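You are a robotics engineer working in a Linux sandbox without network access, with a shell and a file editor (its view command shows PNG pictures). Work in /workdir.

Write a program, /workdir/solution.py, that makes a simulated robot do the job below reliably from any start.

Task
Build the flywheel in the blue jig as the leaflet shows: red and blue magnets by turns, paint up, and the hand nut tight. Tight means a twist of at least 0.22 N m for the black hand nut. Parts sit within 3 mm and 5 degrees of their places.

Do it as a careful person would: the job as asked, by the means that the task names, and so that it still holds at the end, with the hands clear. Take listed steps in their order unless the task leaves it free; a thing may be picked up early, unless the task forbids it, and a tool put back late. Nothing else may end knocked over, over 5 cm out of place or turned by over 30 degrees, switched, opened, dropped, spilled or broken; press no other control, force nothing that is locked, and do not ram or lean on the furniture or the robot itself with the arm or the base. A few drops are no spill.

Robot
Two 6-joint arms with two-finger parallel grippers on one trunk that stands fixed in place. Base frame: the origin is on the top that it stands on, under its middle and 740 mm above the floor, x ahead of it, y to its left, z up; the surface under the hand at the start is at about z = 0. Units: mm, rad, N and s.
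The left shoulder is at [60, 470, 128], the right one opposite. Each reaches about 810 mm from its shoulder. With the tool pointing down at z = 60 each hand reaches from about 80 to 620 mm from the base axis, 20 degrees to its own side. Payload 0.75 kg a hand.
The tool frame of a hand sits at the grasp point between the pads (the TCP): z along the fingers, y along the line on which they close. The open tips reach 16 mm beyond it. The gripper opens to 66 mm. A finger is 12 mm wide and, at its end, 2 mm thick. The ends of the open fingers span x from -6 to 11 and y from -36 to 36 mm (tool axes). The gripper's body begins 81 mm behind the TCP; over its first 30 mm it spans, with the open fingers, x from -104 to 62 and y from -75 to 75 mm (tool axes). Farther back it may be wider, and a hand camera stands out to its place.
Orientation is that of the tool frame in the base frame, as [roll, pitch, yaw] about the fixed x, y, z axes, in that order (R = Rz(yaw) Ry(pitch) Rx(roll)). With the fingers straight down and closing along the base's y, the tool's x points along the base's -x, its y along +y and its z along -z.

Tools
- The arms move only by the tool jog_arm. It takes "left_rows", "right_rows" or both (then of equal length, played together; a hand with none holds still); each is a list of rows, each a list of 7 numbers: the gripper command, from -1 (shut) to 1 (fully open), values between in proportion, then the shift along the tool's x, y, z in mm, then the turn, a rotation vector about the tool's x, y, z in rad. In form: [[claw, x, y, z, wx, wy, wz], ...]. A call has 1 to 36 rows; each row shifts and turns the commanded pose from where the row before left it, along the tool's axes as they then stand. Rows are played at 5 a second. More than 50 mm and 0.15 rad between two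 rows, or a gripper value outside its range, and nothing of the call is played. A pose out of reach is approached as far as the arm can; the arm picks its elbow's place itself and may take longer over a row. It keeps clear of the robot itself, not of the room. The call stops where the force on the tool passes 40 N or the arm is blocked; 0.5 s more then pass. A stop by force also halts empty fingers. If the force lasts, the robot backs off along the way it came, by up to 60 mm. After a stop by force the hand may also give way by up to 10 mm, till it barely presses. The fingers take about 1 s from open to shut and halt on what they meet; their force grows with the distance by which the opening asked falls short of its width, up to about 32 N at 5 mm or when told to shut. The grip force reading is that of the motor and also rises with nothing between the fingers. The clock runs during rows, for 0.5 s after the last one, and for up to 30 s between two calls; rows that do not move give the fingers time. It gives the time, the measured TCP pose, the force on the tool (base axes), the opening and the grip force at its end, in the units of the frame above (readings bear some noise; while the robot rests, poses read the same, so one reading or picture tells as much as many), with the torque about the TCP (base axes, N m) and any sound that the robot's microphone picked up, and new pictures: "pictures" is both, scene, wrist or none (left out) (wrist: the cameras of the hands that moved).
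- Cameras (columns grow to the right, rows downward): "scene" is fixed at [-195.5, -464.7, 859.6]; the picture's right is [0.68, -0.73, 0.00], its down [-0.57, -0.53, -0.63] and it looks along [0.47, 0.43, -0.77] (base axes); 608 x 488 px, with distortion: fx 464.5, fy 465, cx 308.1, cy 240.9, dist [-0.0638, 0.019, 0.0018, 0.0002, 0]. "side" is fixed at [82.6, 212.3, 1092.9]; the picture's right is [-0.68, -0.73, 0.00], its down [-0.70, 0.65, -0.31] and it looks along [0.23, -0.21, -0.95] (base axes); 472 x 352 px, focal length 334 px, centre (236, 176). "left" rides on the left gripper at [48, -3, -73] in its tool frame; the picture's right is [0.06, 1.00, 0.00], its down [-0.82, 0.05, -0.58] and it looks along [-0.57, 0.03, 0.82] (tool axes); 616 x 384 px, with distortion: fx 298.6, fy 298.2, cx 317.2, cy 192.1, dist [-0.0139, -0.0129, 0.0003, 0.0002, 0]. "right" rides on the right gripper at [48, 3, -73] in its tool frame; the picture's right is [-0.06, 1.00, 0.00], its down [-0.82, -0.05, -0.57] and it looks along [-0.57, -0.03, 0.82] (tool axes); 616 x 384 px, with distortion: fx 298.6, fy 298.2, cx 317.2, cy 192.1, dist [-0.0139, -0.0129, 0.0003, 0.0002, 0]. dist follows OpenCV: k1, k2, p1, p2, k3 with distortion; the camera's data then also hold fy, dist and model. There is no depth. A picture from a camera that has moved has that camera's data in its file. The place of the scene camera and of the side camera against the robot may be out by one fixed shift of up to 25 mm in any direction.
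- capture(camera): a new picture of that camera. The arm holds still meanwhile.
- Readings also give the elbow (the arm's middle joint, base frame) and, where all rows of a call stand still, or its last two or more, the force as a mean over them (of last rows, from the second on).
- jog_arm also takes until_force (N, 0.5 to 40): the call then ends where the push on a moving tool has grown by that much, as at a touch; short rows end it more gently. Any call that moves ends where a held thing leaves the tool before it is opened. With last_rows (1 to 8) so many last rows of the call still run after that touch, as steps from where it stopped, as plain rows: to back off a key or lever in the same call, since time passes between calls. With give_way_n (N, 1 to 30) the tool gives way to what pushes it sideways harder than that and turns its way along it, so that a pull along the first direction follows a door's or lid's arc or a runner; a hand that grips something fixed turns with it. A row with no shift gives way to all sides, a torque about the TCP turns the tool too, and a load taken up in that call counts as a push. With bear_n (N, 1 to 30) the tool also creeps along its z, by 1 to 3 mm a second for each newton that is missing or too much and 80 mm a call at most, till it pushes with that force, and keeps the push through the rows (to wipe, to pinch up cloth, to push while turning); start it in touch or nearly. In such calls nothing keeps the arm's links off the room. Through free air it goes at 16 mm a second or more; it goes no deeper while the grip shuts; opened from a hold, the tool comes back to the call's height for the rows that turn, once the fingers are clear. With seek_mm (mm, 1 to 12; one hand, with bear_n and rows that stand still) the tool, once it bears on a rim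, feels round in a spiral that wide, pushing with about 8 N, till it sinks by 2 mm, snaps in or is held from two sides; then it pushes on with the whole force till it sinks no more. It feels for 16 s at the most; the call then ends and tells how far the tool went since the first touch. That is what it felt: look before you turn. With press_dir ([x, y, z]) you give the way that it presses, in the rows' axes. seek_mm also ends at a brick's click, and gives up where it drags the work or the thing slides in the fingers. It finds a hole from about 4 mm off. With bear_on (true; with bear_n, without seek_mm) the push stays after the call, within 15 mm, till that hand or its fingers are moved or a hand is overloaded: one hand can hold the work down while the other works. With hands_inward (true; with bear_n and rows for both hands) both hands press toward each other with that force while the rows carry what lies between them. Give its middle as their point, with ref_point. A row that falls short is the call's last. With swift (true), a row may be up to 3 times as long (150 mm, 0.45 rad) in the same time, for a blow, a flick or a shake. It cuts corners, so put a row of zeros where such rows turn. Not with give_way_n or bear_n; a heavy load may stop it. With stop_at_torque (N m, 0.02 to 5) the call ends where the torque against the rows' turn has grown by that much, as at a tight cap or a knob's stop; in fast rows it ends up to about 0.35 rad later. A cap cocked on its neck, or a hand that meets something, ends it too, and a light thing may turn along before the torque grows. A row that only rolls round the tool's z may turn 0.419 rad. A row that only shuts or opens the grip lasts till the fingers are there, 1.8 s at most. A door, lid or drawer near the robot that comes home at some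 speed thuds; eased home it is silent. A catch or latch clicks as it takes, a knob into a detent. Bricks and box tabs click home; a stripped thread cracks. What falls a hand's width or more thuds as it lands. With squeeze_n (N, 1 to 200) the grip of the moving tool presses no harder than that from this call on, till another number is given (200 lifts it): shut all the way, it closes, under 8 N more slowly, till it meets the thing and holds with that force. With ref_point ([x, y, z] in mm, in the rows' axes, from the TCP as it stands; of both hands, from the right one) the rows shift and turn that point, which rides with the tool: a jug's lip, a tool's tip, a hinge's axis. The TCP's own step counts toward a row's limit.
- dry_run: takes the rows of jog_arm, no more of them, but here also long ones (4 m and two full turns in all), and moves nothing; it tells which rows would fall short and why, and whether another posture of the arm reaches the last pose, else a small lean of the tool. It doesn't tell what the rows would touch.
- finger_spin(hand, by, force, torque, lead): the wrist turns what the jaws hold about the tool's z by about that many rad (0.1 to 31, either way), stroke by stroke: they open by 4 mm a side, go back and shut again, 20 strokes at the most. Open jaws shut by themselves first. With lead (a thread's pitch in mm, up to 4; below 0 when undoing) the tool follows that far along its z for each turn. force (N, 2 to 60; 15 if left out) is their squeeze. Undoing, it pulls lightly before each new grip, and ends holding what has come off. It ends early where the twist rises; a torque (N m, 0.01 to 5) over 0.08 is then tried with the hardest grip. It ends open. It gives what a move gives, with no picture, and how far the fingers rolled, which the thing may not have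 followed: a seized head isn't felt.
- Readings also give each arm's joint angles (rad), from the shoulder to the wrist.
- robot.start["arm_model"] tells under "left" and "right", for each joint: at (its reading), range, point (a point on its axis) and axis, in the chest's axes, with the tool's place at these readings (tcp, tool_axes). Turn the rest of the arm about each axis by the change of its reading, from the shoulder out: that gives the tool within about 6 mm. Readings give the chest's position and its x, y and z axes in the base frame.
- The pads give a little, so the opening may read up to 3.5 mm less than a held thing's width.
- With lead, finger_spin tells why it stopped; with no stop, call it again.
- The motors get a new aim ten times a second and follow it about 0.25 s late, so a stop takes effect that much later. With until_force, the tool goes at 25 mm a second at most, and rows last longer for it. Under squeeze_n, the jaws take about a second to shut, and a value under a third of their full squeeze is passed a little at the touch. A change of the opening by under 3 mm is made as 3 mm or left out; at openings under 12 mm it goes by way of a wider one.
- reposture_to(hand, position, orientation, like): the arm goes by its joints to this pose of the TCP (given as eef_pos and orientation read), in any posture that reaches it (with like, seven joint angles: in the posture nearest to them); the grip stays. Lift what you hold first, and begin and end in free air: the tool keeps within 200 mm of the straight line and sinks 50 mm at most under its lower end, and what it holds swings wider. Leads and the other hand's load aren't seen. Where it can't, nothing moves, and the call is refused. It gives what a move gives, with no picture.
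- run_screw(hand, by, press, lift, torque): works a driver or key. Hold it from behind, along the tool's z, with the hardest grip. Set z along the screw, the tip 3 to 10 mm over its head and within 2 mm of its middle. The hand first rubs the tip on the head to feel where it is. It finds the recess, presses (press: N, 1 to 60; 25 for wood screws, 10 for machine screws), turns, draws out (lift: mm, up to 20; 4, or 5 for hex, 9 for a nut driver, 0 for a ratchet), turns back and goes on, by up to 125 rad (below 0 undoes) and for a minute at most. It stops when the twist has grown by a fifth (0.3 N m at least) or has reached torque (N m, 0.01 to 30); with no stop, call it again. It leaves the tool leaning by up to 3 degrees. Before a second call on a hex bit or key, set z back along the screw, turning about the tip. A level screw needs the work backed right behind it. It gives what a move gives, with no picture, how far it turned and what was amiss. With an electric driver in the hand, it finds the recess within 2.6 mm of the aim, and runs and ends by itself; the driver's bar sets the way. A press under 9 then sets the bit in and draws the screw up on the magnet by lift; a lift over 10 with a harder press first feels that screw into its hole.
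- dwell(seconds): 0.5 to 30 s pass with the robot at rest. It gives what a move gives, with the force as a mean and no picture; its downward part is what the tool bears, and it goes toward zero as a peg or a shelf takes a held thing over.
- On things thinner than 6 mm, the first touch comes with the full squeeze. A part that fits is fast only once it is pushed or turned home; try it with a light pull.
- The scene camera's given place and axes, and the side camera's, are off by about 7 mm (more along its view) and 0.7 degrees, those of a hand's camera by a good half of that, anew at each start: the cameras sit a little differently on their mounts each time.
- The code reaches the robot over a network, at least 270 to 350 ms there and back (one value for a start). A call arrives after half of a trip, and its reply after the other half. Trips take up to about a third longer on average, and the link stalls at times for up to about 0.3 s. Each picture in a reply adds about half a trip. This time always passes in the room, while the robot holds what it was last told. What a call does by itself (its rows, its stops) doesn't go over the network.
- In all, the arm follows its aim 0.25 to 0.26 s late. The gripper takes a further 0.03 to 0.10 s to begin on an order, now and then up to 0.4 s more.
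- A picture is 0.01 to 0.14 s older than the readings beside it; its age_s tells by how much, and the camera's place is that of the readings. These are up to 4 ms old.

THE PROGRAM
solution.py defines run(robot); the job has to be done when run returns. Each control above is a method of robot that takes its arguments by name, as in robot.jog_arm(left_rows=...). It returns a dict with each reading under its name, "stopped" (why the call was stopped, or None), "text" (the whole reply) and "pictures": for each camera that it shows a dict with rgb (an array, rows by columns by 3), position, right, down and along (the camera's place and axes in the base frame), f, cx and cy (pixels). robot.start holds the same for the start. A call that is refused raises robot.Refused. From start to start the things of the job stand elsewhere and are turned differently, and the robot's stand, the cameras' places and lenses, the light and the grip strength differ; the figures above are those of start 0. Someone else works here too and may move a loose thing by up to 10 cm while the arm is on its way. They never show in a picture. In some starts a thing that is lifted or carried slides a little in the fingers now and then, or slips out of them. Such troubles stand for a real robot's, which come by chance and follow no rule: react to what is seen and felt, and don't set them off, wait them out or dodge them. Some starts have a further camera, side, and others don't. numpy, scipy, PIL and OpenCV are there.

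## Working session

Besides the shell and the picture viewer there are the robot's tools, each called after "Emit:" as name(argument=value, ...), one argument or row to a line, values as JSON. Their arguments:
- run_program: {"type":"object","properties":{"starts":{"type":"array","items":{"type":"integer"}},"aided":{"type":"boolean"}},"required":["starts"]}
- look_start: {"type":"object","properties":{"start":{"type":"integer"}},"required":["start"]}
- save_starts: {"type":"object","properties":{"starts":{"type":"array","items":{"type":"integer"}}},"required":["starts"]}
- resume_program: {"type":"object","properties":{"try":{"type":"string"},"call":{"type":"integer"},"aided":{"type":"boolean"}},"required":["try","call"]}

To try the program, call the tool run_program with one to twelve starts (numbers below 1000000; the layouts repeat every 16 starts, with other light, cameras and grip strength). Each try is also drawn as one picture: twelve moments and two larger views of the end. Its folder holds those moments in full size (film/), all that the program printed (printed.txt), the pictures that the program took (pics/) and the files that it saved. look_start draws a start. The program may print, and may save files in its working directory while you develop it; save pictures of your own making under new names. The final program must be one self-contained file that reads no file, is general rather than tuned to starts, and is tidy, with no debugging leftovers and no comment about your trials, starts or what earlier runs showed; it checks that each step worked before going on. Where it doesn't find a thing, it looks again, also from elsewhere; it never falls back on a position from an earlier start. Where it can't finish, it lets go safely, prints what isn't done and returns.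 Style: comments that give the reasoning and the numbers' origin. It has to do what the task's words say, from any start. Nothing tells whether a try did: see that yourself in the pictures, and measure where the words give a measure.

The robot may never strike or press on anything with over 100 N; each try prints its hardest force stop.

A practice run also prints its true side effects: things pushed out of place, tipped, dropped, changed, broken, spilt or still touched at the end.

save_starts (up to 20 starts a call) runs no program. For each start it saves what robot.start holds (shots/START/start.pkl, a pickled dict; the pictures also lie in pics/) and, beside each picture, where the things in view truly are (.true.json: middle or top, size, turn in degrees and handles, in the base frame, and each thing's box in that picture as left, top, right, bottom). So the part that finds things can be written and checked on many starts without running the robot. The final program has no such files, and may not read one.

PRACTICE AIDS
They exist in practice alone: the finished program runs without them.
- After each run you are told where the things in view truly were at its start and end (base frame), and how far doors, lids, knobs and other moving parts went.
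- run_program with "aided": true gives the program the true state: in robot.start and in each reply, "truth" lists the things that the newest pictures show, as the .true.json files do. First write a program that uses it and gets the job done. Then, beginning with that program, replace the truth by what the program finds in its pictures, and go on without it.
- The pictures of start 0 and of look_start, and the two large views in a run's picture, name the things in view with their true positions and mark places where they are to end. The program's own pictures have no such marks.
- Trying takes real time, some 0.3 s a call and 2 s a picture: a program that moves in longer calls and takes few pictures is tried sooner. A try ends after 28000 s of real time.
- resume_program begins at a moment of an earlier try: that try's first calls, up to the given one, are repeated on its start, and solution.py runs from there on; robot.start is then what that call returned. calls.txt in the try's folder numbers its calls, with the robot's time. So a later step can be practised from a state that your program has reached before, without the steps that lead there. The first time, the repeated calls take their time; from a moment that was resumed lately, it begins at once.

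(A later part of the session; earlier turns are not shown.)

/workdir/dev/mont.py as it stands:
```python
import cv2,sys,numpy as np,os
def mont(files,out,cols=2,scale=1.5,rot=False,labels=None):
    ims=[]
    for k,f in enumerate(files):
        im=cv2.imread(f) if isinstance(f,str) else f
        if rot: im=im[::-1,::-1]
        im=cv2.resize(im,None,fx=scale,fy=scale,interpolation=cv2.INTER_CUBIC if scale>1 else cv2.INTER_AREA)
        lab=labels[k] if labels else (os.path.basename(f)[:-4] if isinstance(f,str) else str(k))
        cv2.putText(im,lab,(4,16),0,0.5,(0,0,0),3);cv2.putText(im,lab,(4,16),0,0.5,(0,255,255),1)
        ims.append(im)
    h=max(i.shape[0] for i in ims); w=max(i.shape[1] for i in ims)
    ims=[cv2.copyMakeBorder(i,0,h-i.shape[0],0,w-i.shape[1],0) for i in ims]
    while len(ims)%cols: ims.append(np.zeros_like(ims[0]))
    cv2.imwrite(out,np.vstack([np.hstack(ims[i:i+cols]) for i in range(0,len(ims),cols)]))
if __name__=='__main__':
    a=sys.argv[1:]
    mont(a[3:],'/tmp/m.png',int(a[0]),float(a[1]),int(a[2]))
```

View /tmp/m.png

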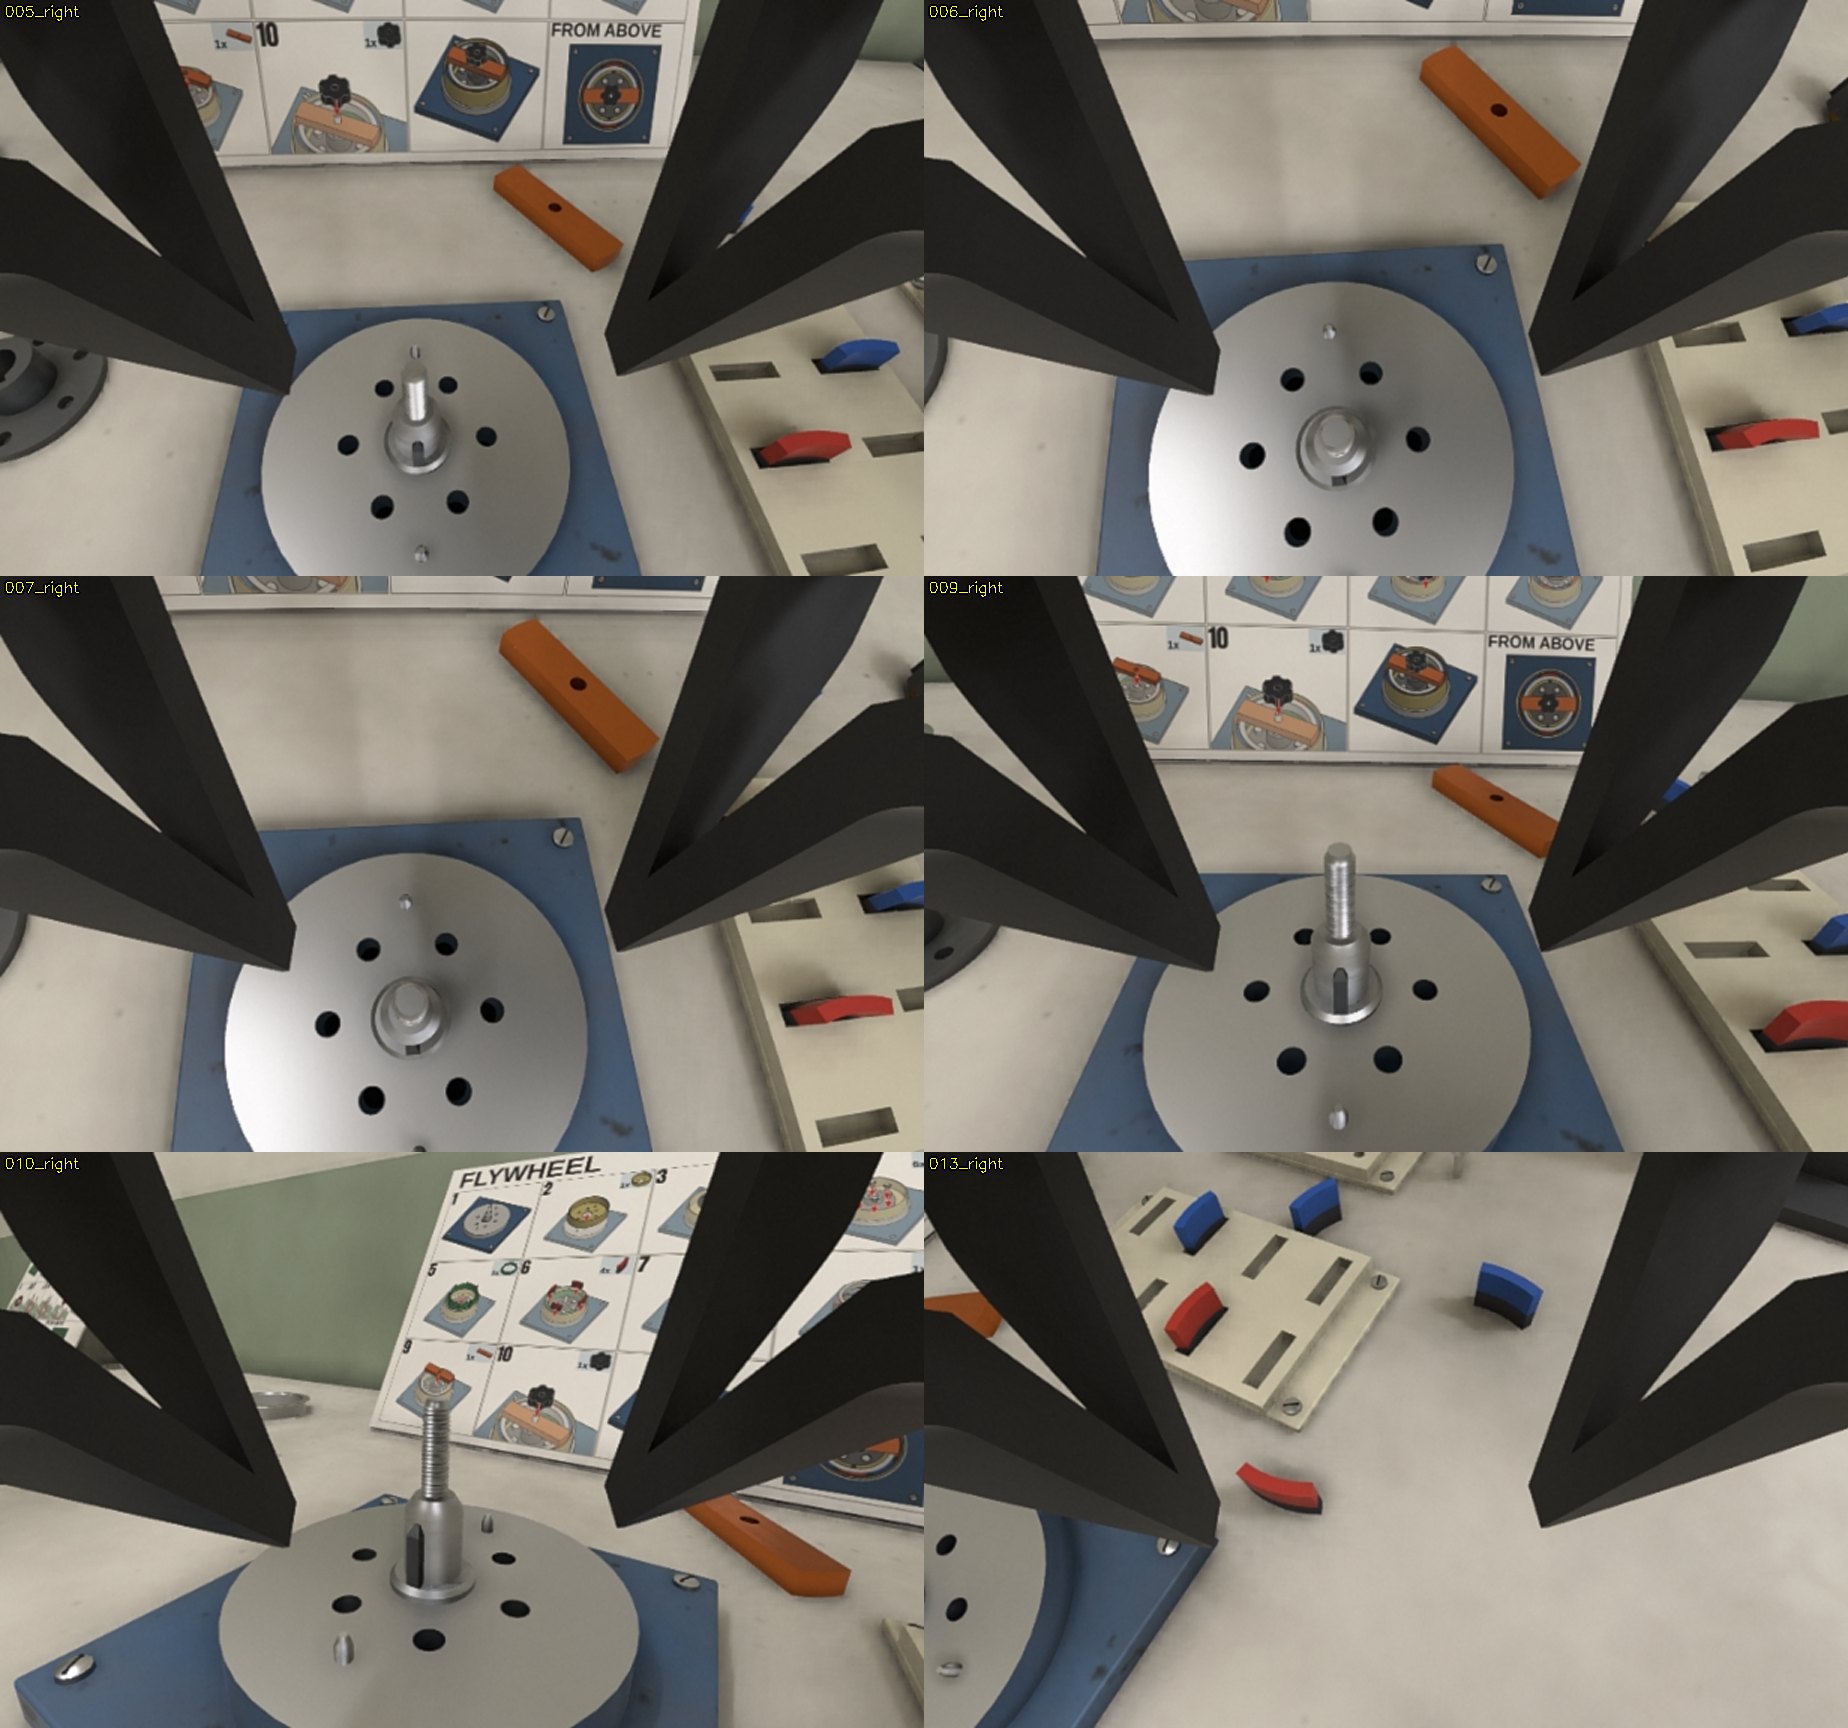

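```bash
cd /workdir/runs/004_start0; python3 /workdir/dev/mont.py 2 1.5 1 $(ls pics/*left.png | sed -n 2,9p); cp /tmp/m.png /tmp/m1.png;  python3 /workdir/dev/mont.py 1 2.2 1 $(ls pics/*left.png | sed -n 10,11p)
```

```text
(no output)
```

View /tmp/m1.png

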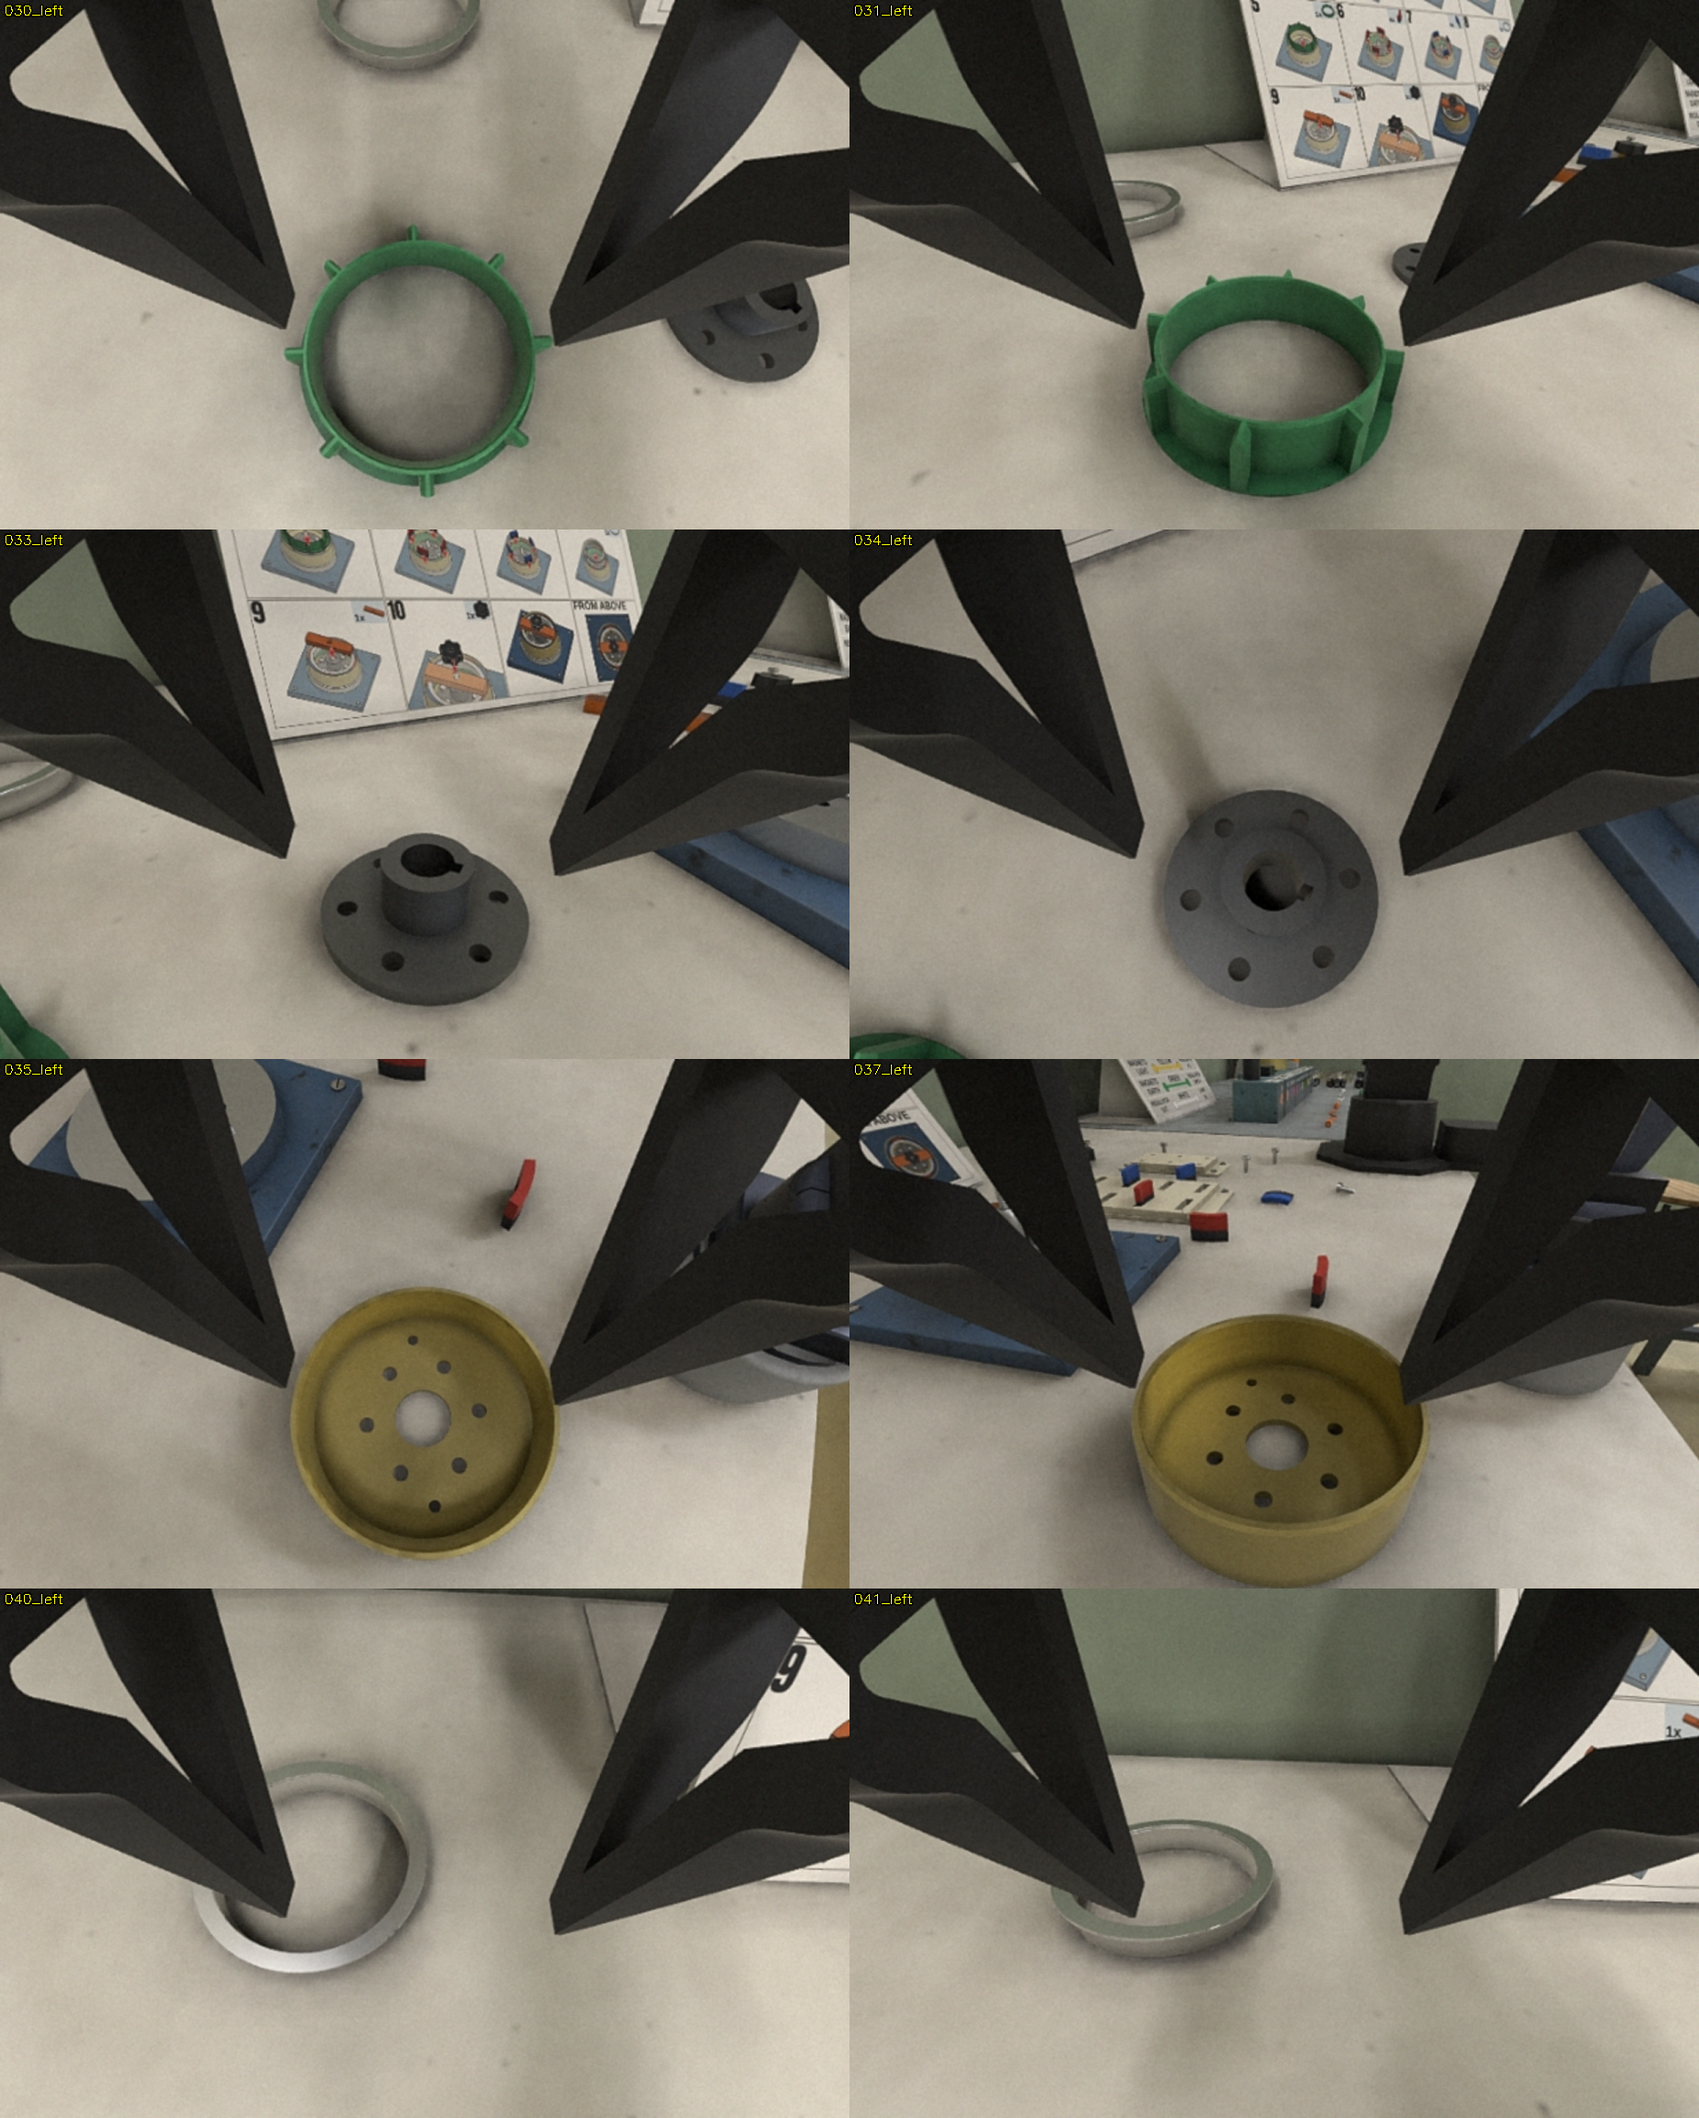

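View /tmp/m.png

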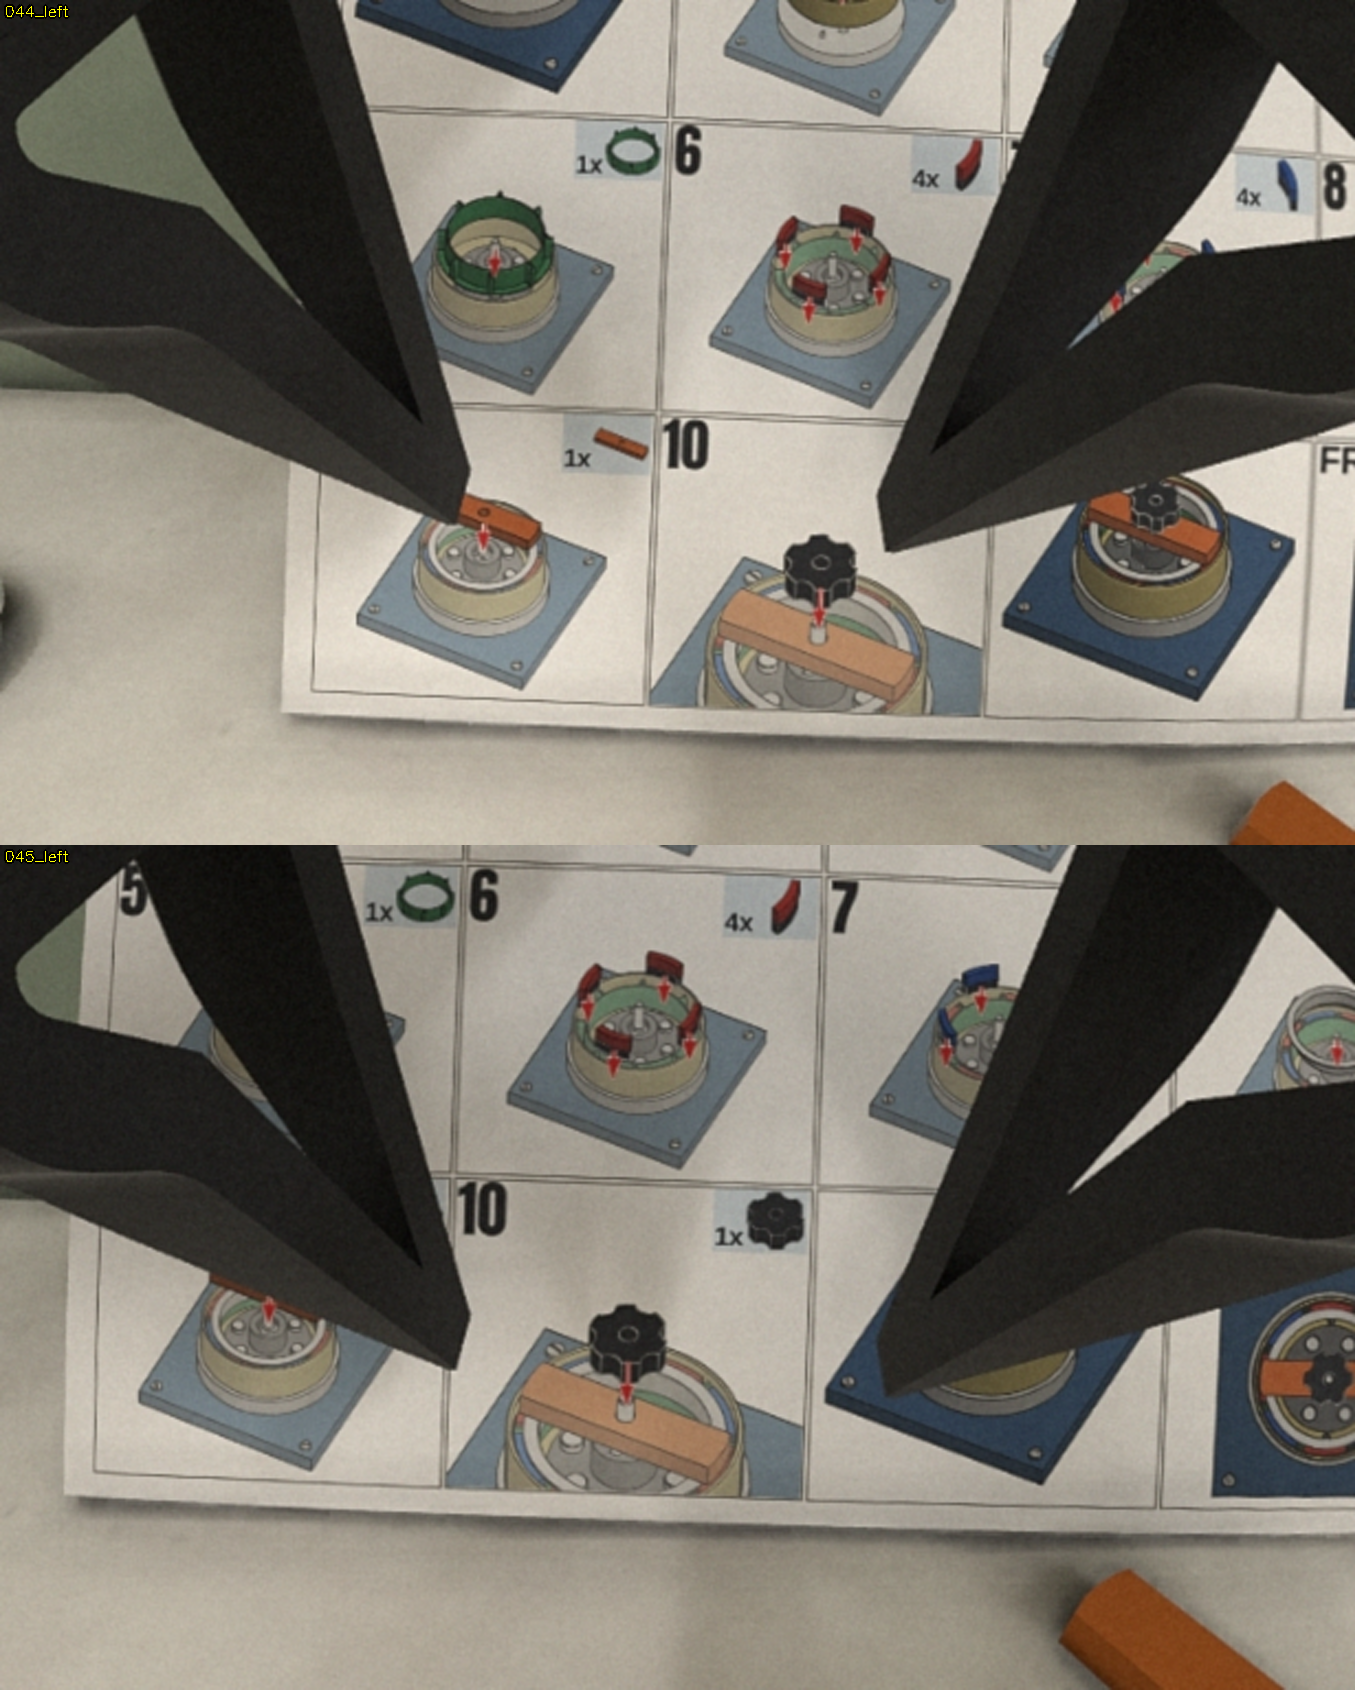

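```bash
cd /workdir && cat > dev/lib1.py <<'E'
import numpy as np, pickle, os, time
from scipy.spatial.transform import Rotation as Rot
np.set_printoptions(precision=2,suppress=True,linewidth=170)
def rx(a): c,s=np.cos(a),np.sin(a); return np.array([[1,0,0],[0,c,-s],[0,s,c]])
def ry(a): c,s=np.cos(a),np.sin(a); return np.array([[c,0,s],[0,1,0],[-s,0,c]])
def rz(a): c,s=np.cos(a),np.sin(a); return np.array([[c,-s,0],[s,c,0],[0,0,1]])
D=np.pi/180
def T(R=np.eye(3),p=(0,0,0)):
    M=np.eye(4);M[:3,:3]=R;M[:3,3]=p;return M
def inv(M): return T(M[:3,:3].T,-M[:3,:3].T@M[:3,3])
def Rdown(yaw=0,pitch=0): return rz(yaw*D)@ry(-pitch*D)@np.diag([-1.,1,-1])
def rv(R): return Rot.from_matrix(R).as_rotvec()
def pose(r,h): return T(Rot.from_euler('xyz',r[h+'_orientation']).as_matrix(),r[h+'_eef_pos'])
SH={'left':np.array([60,470,128.]),'right':np.array([60,-470,128.])}
SG={'left':np.array([-1,1,1,-1,1,-1.]),'right':np.ones(6)}
L1=np.hypot(59.55,300);A1=np.arctan2(59.55,300)
LO=np.array([-3.054,-1.815,0.035,-3.054,-1.8326,-3.054]);HI=np.array([3.054,1.2217,3.1067,3.054,2.199,3.054])
def frames(h,q):
    M=T(rz(q[0]),SH[h]);out=[M]
    for X in (T(ry(q[1])),T(ry(q[2]),[59.55,0,300]),T(rz(q[3]),[0,0,200]),T(ry(q[4]),[0,0,100]),T(rz(q[5]),[0,0,105]),T(p=[0,0,95])):
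        M=M@X;out.append(M)
    return out
def fk(h,q): return frames(h,q)[-1]
def ik(h,M,check=True):
    w=M[:3,3]-200*M[:3,2]-SH[h];r=np.hypot(w[0],w[1]);d=np.linalg.norm(w)
    if d>604.5 and check: return None
    q1=np.arctan2(w[1],w[0])
    b=np.arccos(np.clip((d*d-L1*L1-9e4)/(600*L1),-1,1))
    q2=np.arctan2(r,w[2])-np.arctan2(300*np.sin(b),L1+300*np.cos(b))-A1;q3=b+A1
    W=(rz(q1)@ry(q2+q3)).T@M[:3,:3]
    q=np.array([q1,q2,q3,np.arctan2(W[1,2],W[0,2]),np.arccos(np.clip(W[2,2],-1,1)),np.arctan2(W[2,1],-W[2,0])])
    if check and (np.any(q<LO+.03) or np.any(q>HI-.03) or q[4]<.25 or abs(q[3])>1.7): return None
    return q
def joints(r,h): return np.array(r[h+'_joint angles'])[[0,1,3,4,5,6]]*SG[h]
def cyl(q):
    a,b=q[1]+A1,q[1]+q[2]
    return np.array([q[0],L1*np.sin(a)+300*np.sin(b),L1*np.cos(a)+300*np.cos(b),q[3],b+q[4],q[5]])
def uncyl(c):
    d=np.hypot(c[1],c[2]);b=np.arccos(np.clip((d*d-L1*L1-9e4)/(600*L1),-1,1))
    q2=np.arctan2(c[1],c[2])-np.arctan2(300*np.sin(b),L1+300*np.cos(b))-A1;q3=b+A1
    return np.array([c[0],q2,q3,c[3],c[4]-q2-q3,c[5]])
class A:
    def __init__(s,robot):
        s.robot=robot; s.r=robot.start; s.cmd={h:pose(s.r,h) for h in SH}; s.g={'left':1,'right':1}; s.log=[]; s.calls=[]; s.t0=time.time()
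    def send(s,h,poses,hold=0,tag='',quiet=False,**kw):
        rows=[];M0=s.cmd[h]
        for M in poses:
            X=inv(M0)@M;rows.append([float(v) for v in (s.g[h],*X[:3,3],*rv(X[:3,:3]))]);M0=M
        rows+=[[s.g[h],0,0,0,0,0,0]]*hold
        for i in range(0,len(rows),36):
            r=s.robot.jog_arm(**{h+'_rows':rows[i:i+36]},**(kw if i+36>=len(rows) else {}))
            if r['stopped']: break
        s.r=r;s.cmd[h]=M0
        Q=pose(r,h)
        if not quiet: print(tag,h[0],'t',r['time_s'],'rt %.0f'%(time.time()-s.t0),'cmd',M0[:3,3],'err',Q[:3,3]-M0[:3,3],(rv(Q[:3,:3]@M0[:3,:3].T)/D).round(1),'F',r[h+'_contact_force'],'w',r[h+'_grip_width'],r[h+'_gripper_force'],r['stopped'] or '',[l for l in r['text'].split('\n') if 'short' in l] or '')
        s.calls.append(dict(hand=h,tag=tag,cmd=M0,**{k:v for k,v in r.items() if k not in('pictures','truth')}))
        if r.get('pictures'): s.log.append(dict(tag=tag,hand=h,cmd=M0,**r))
        if r['stopped']: s.cmd[h]=Q
        return r
    def go(s,h,M=None,g=None,line=False,step=45,**kw):
        if g is not None: s.g[h]=g
        if M is None: M=s.cmd[h]
        q1=ik(h,M)
        if q1 is None: print('unreachable',kw.get('tag'),M[:3,3]); return None
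        M0=s.cmd[h];c0,c1=cyl(ik(h,M0,False)),cyl(q1)
        for n in range(1,200):
            if line: P=[T(M0[:3,:3]@Rot.from_rotvec(rv(M0[:3,:3].T@M[:3,:3])*k/n).as_matrix(),M0[:3,3]+(M[:3,3]-M0[:3,3])*k/n) for k in range(1,n+1)]
            else: P=[fk(h,uncyl(c0+(c1-c0)*k/n)) for k in range(1,n+1)]
            X=[inv(a)@b for a,b in zip([M0]+P,P)]
            if all(np.linalg.norm(x[:3,3])<step and np.linalg.norm(rv(x[:3,:3]))<.145 for x in X): break
        return s.send(h,P,**kw)
    def look(s,h,target,dist,yaw=0,pitch=0,tag='',ang=22,roll=0,**kw):
        R=Rdown(yaw,pitch)@rx(roll*D); cam=np.array([48,3 if h=='right' else -3,-73.]); d=np.array([-np.sin(ang*D),0,np.cos(ang*D)])
        return s.go(h,T(R,np.array(target)-R@(cam+dist*d)),pictures='wrist',tag=tag,hold=2,**kw)
    def up(s,h,z):
        M=s.cmd[h].copy();M[2,3]=max(z,M[2,3]);return s.go(h,M,quiet=True)
    def save(s): pickle.dump(dict(log=s.log,calls=s.calls,start=s.robot.start),open('log.pkl','wb'))
E
cat > solution.py <<'E'
import sys; sys.path.insert(0,'/workdir/dev')
from lib1 import *
def run(robot):
    a=A(robot); h='right'
    a.go('left',T(Rdown(),[250,400,280]))
    rng=np.random.default_rng(1)
    n=0
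    while n<30:
        yaw=rng.uniform(-110,230);pitch=rng.uniform(-25,25);roll=rng.uniform(-12,12);dist=rng.uniform(170,260)
        R=Rdown(yaw,pitch)@rx(roll*D); d=np.array([-np.sin(22*D),0,np.cos(22*D)])
        M=T(R,np.array([330,0,30])-R@(np.array([48,3,-73.])+dist*d))
        if ik(h,M) is None or M[2,3]<105: continue
        n+=1
        a.go(h,M,pictures='wrist',tag='jig',hold=2)
    a.go(h,T(Rdown(),[330,-200,150]))
    for g in (1,.5,0,-.5,-.8,-1): a.go(h,g=g,hold=5,pictures='wrist',tag='fing')
    a.go(h,g=1,hold=5)
    a.look(h,[330,-180,10],230,0,-15,'rack')
    a.look(h,[330,-180,10],200,80,10,'rack')
    a.look(h,[330,-320,10],180,0,-10,'rack2')
    a.look(h,[330,-320,10],180,80,20,'rack2')
    a.look(h,[181,-236,12],120,0,0,'mag')
    a.look(h,[181,-236,12],120,80,0,'mag')
    a.look(h,[181,-236,12],130,80,30,'mag')
    a.look(h,[181,-236,12],130,170,10,'mag')
    a.up(h,100)
    a.look(h,[246,-328,11],115,0,0,'riv')
    a.look(h,[246,-328,11],130,60,35,'riv')
    a.up(h,100)
    a.look(h,[475,-320,12],130,0,-20,'nut')
    a.look(h,[475,-320,12],140,30,35,'nut')
    a.up(h,100)
    a.look(h,[450,-100,8],150,45,0,'bar')
    a.look(h,[450,-100,8],160,10,30,'bar')
    a.up(h,150)
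    a.go(h,T(Rdown(0,20),[505,-130,95]),pictures='wrist',tag='leaf',hold=2)
    a.go(h,T(Rdown(0,15),[430,-110,200]))
    a.go(h,T(Rdown(),[330,-300,250]))
    h='left'
    for g in (1,.5,0,-.5,-.8,-1): a.go(h,g=g,hold=5,pictures='wrist',tag='fing')
    a.go(h,g=1,hold=5)
    a.look(h,[542,367,8],170,0,-15,'ring')
    a.look(h,[542,367,8],170,0,40,'ring')
    a.look(h,[542,367,8],170,-40,20,'ring')
    a.up(h,150)
    a.look(h,[338,350,13],150,0,45,'cage')
    a.up(h,150)
    a.look(h,[367,200,12],135,-40,40,'hub')
    a.save()
E
```

```text
(no output)
```

Emit:
run_program(
  starts=[0],
  aided=true,
)

```text
start 0: the program ran to its end; ended at 240 s after 73 calls; force stops 0; side effects: none; picture: runs/005_start0/film.png
truly, at the start (base frame, mm): flywheel cup middle [128.0, 111.0, 17.0], turned -151.0 degrees; flywheel hub middle [367.0, 200.0, 12.0], turned -51.0 degrees; steel rivet middle [104.0, -267.0, 11.0], turned 154.0 degrees; steel rivet middle [246.0, -328.0, 11.0], turned 41.0 degrees; steel rivet middle [503.0, -369.0, 11.0], turned -135.0 degrees; steel rivet middle [498.0, -237.0, 11.0], turned 97.0 degrees; steel rivet middle [386.0, -385.0, 11.0], turned -64.0 degrees; steel rivet middle [217.0, -385.0, 11.0], turned 83.0 degrees; magnet cage middle [338.0, 350.0, 13.0], turned -63.0 degrees; red magnet middle [122.0, -22.0, 12.0], turned 180.0 degrees; blue magnet middle [181.0, -236.0, 12.0], turned -100.0 degrees; red magnet middle [309.0, -152.0, 17.0], turned 0.0 degrees; blue magnet middle [302.0, -251.0, 12.0], turned -17.0 degrees; red magnet middle [224.0, -99.0, 12.0], turned 100.0 degrees; blue magnet middle [351.0, -208.0, 17.0], turned 0.0 degrees; red magnet middle [393.0, -152.0, 17.0], turned 0.0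 degrees
truly, at the end (base frame, mm): flywheel cup middle [128.0, 111.0, 17.0], turned -151.0 degrees; flywheel hub middle [367.0, 200.0, 12.0], turned -51.0 degrees; steel rivet middle [104.0, -267.0, 11.0], turned 154.0 degrees; steel rivet middle [246.0, -328.0, 11.0], turned 41.0 degrees; steel rivet middle [503.0, -369.0, 11.0], turned -135.0 degrees; steel rivet middle [498.0, -237.0, 11.0], turned 97.0 degrees; steel rivet middle [386.0, -385.0, 11.0], turned -64.0 degrees; steel rivet middle [217.0, -385.0, 11.0], turned 83.0 degrees; magnet cage middle [338.0, 350.0, 13.0], turned -63.0 degrees; red magnet middle [122.0, -22.0, 12.0], turned 180.0 degrees; blue magnet middle [181.0, -236.0, 12.0], turned -100.0 degrees; red magnet middle [309.0, -152.0, 17.0], turned 0.0 degrees; blue magnet middle [302.0, -251.0, 12.0], turned -17.0 degrees; red magnet middle [224.0, -99.0, 12.0], turned 100.0 degrees; blue magnet middle [351.0, -208.0, 17.0], turned 0.0 degrees; red magnet middle [393.0, -152.0, 17.0], turned 0.0 degrees
74.7 rt 327 cmd [ 190.33 -234.6    58.69] err [ 1.57 -0.9   0.11] [ 0.  -0.4 -0.3] F [-4.2, -6.0, -1.0] w 65.9 0.1  
riv r t 181.3 rt 339 cmd [ 250.92 -331.     44.63] err [ 1.98  2.4  -0.13] [ 0.1  0.2 -0.1] F [5.3, 3.3, -3.5] w 65.9 0.1  
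riv r t 184.7 rt 347 cmd [ 234.68 -353.61   49.54] err [1.22 2.21 0.16] [0.4 0.1 0.1] F [6.9, 1.4, -0.3] w 65.9 0.1  
nut r t 190.0 rt 359 cmd [ 490.6  -323.     56.91] err [ 0.4   2.   -0.41] [ 0.6 -0.  -0.2] F [-13.3, -3.6, -1.1] w 65.9 0.0  
nut r t 193.3 rt 368 cmd [ 445.13 -340.71   55.98] err [ 0.07  2.61 -4.98] [0.3 0.8 0. ] F [8.8, 2.3, -4.5] w 65.9 0.0  
bar r t 196.9 rt 377 cmd [ 446.33 -107.91   74.08] err [-0.23  2.31 -1.48] [0.  0.  0.4] F [-11.6, -11.0, -1.2] w 65.9 0.1  
bar r t 199.9 rt 384 cmd [ 403.24 -111.29   67.29] err [ 2.16  0.39 -9.49] [-1.2  0.8 -0.3] F [7.5, 10.7, -2.5] w 65.9 0.2  
leaf r t 203.2 rt 392 cmd [ 505. -130.   95.] err [ 2.  -1.4  1.1] [ 0.  -0.1 -0.3] F [-8.8, -8.5, -1.7] w 65.9 0.0  
 r t 204.8 rt 395 cmd [ 430. -110.  200.] err [  1.    3.9 -15.5] [-1.4  0.7  0.4] F [1.2, 2.2, -4.4] w 65.9 0.0  
 r t 206.8 rt 400 cmd [ 330. -300.  250.] err [ 5.2  0.3 -3.6] [-0.2 -0.1 -0.2] F [8.3, 4.2, 2.0] w 65.9 0.1  
fing l t 208.8 rt 406 cmd [250. 400. 280.] err [1.1 1.  0.2] [-0.6  0.1  0.1] F [0.6, -0.5, -0.5] w 65.9 0.0  
fing l t 211.2 rt 412 cmd [250. 400. 280.] err [1.1 1.  0.2] [-0.9  0.2  0.2] F [1.9, -0.9, 2.4] w 49.9 0.0  
fing l t 213.6 rt 418 cmd [250. 400. 280.] err [1.1 1.1 0.1] [-0.9  0.2  0.2] F [0.9, 1.0, 1.2] w 33.0 0.0  
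fing l t 216.1 rt 425 cmd [250. 400. 280.] err [1.1 1.3 0. ] [-0.8  0.1  0.2] F [0.9, -0.3, 0.2] w 17.0 0.1  
fing l t 218.5 rt 432 cmd [250. 400. 280.] err [0.8 0.9 0.2] [-0.7  0.1  0.1] F [-0.4, 0.4, -0.3] w 6.1 0.1  
fing l t 220.8 rt 437 cmd [250. 400. 280.] err [0.9 1.1 0.1] [-0.7  0.1  0.1] F [2.1, -0.5, 1.5] w 0.0 25.2  
 l t 223.8 rt 444 cmd [250. 400. 280.] err [1.2 1.  0.1] [-0.8 -0.   0.2] F [-1.0, 0.1, -1.6] w 65.9 0.0  
ring l t 226.6 rt 451 cmd [548.75 370.    93.8 ] err [-2.45 -1.6  -0.6 ] [-0.5  0.1  0.2] F [-17.5, 3.9, -2.7] w 65.9 0.0  
ring l t 230.4 rt 459 cmd [475.59 370.    62.74] err [-0.09 -3.1  -5.84] [-0.5  0.9  0.3] F [8.8, -4.4, -2.4] w 65.9 0.1  
ring l t 233.6 rt 467 cmd [510.47 397.37  82.15] err [-2.67 -4.67 -1.35] [-1.1  0.2 -0. ] F [-6.8, -0.1, 0.7] w 65.9 0.1  
cage l t 238.7 rt 478 cmd [285.48 353.    53.93] err [ 2.12 -0.8   1.67] [-0.7  0.   0.4] F [3.4, -4.9, -0.3] w 65.9 0.0  
unreachable hub [341.73 225.12  50.31]
```

```bash
cd /workdir/runs/005_start0; cat > /workdir/dev/show.py <<'E'
import sys,pickle; sys.path.insert(0,'/workdir/dev')
from mont import *
def load(run):
    import glob
    d=pickle.load(open(glob.glob(f'/workdir/runs/{run}*/log.pkl')[0],'rb'))
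    return d['log'] if isinstance(d,dict) else d
def img(e): return np.ascontiguousarray(list(e['pictures'].values())[0]['rgb'][...,::-1])
if __name__=='__main__':
    L=load(sys.argv[1]); cols=int(sys.argv[2]); sc=float(sys.argv[3]); ids=[int(x) for x in sys.argv[5:]]
    x0,x1,y0,y1=[int(v) for v in sys.argv[4].split(',')]
    mont([img(L[i])[::-1,::-1][y0:y1,x0:x1] for i in ids],'/tmp/m.png',cols,sc,labels=[f"{i} {L[i]['tag']}" for i in ids])
E
python3 - <<'E'
import sys; sys.path.insert(0,'/workdir/dev')
from show import *
print([(i,e['tag']) for i,e in enumerate(load('005'))][28:])
E
python3 /workdir/dev/show.py 005 4 3 215,365,190,350 40 41 42 43 44 45 46 47; cp /tmp/m.png /tmp/m1.png;  python3 /workdir/dev/show.py 005 3 1 0,616,0,384 30 33 35 36 37 38 39 48 49 
```

```text
[(28, 'jig'), (29, 'jig'), (30, 'fing'), (31, 'fing'), (32, 'fing'), (33, 'fing'), (34, 'fing'), (35, 'fing'), (36, 'rack'), (37, 'rack'), (38, 'rack2'), (39, 'rack2'), (40, 'mag'), (41, 'mag'), (42, 'mag'), (43, 'mag'), (44, 'riv'), (45, 'riv'), (46, 'nut'), (47, 'nut'), (48, 'bar'), (49, 'bar'), (50, 'leaf'), (51, 'fing'), (52, 'fing'), (53, 'fing'), (54, 'fing'), (55, 'fing'), (56, 'fing'), (57, 'ring'), (58, 'ring'), (59, 'ring'), (60, 'cage')]
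```

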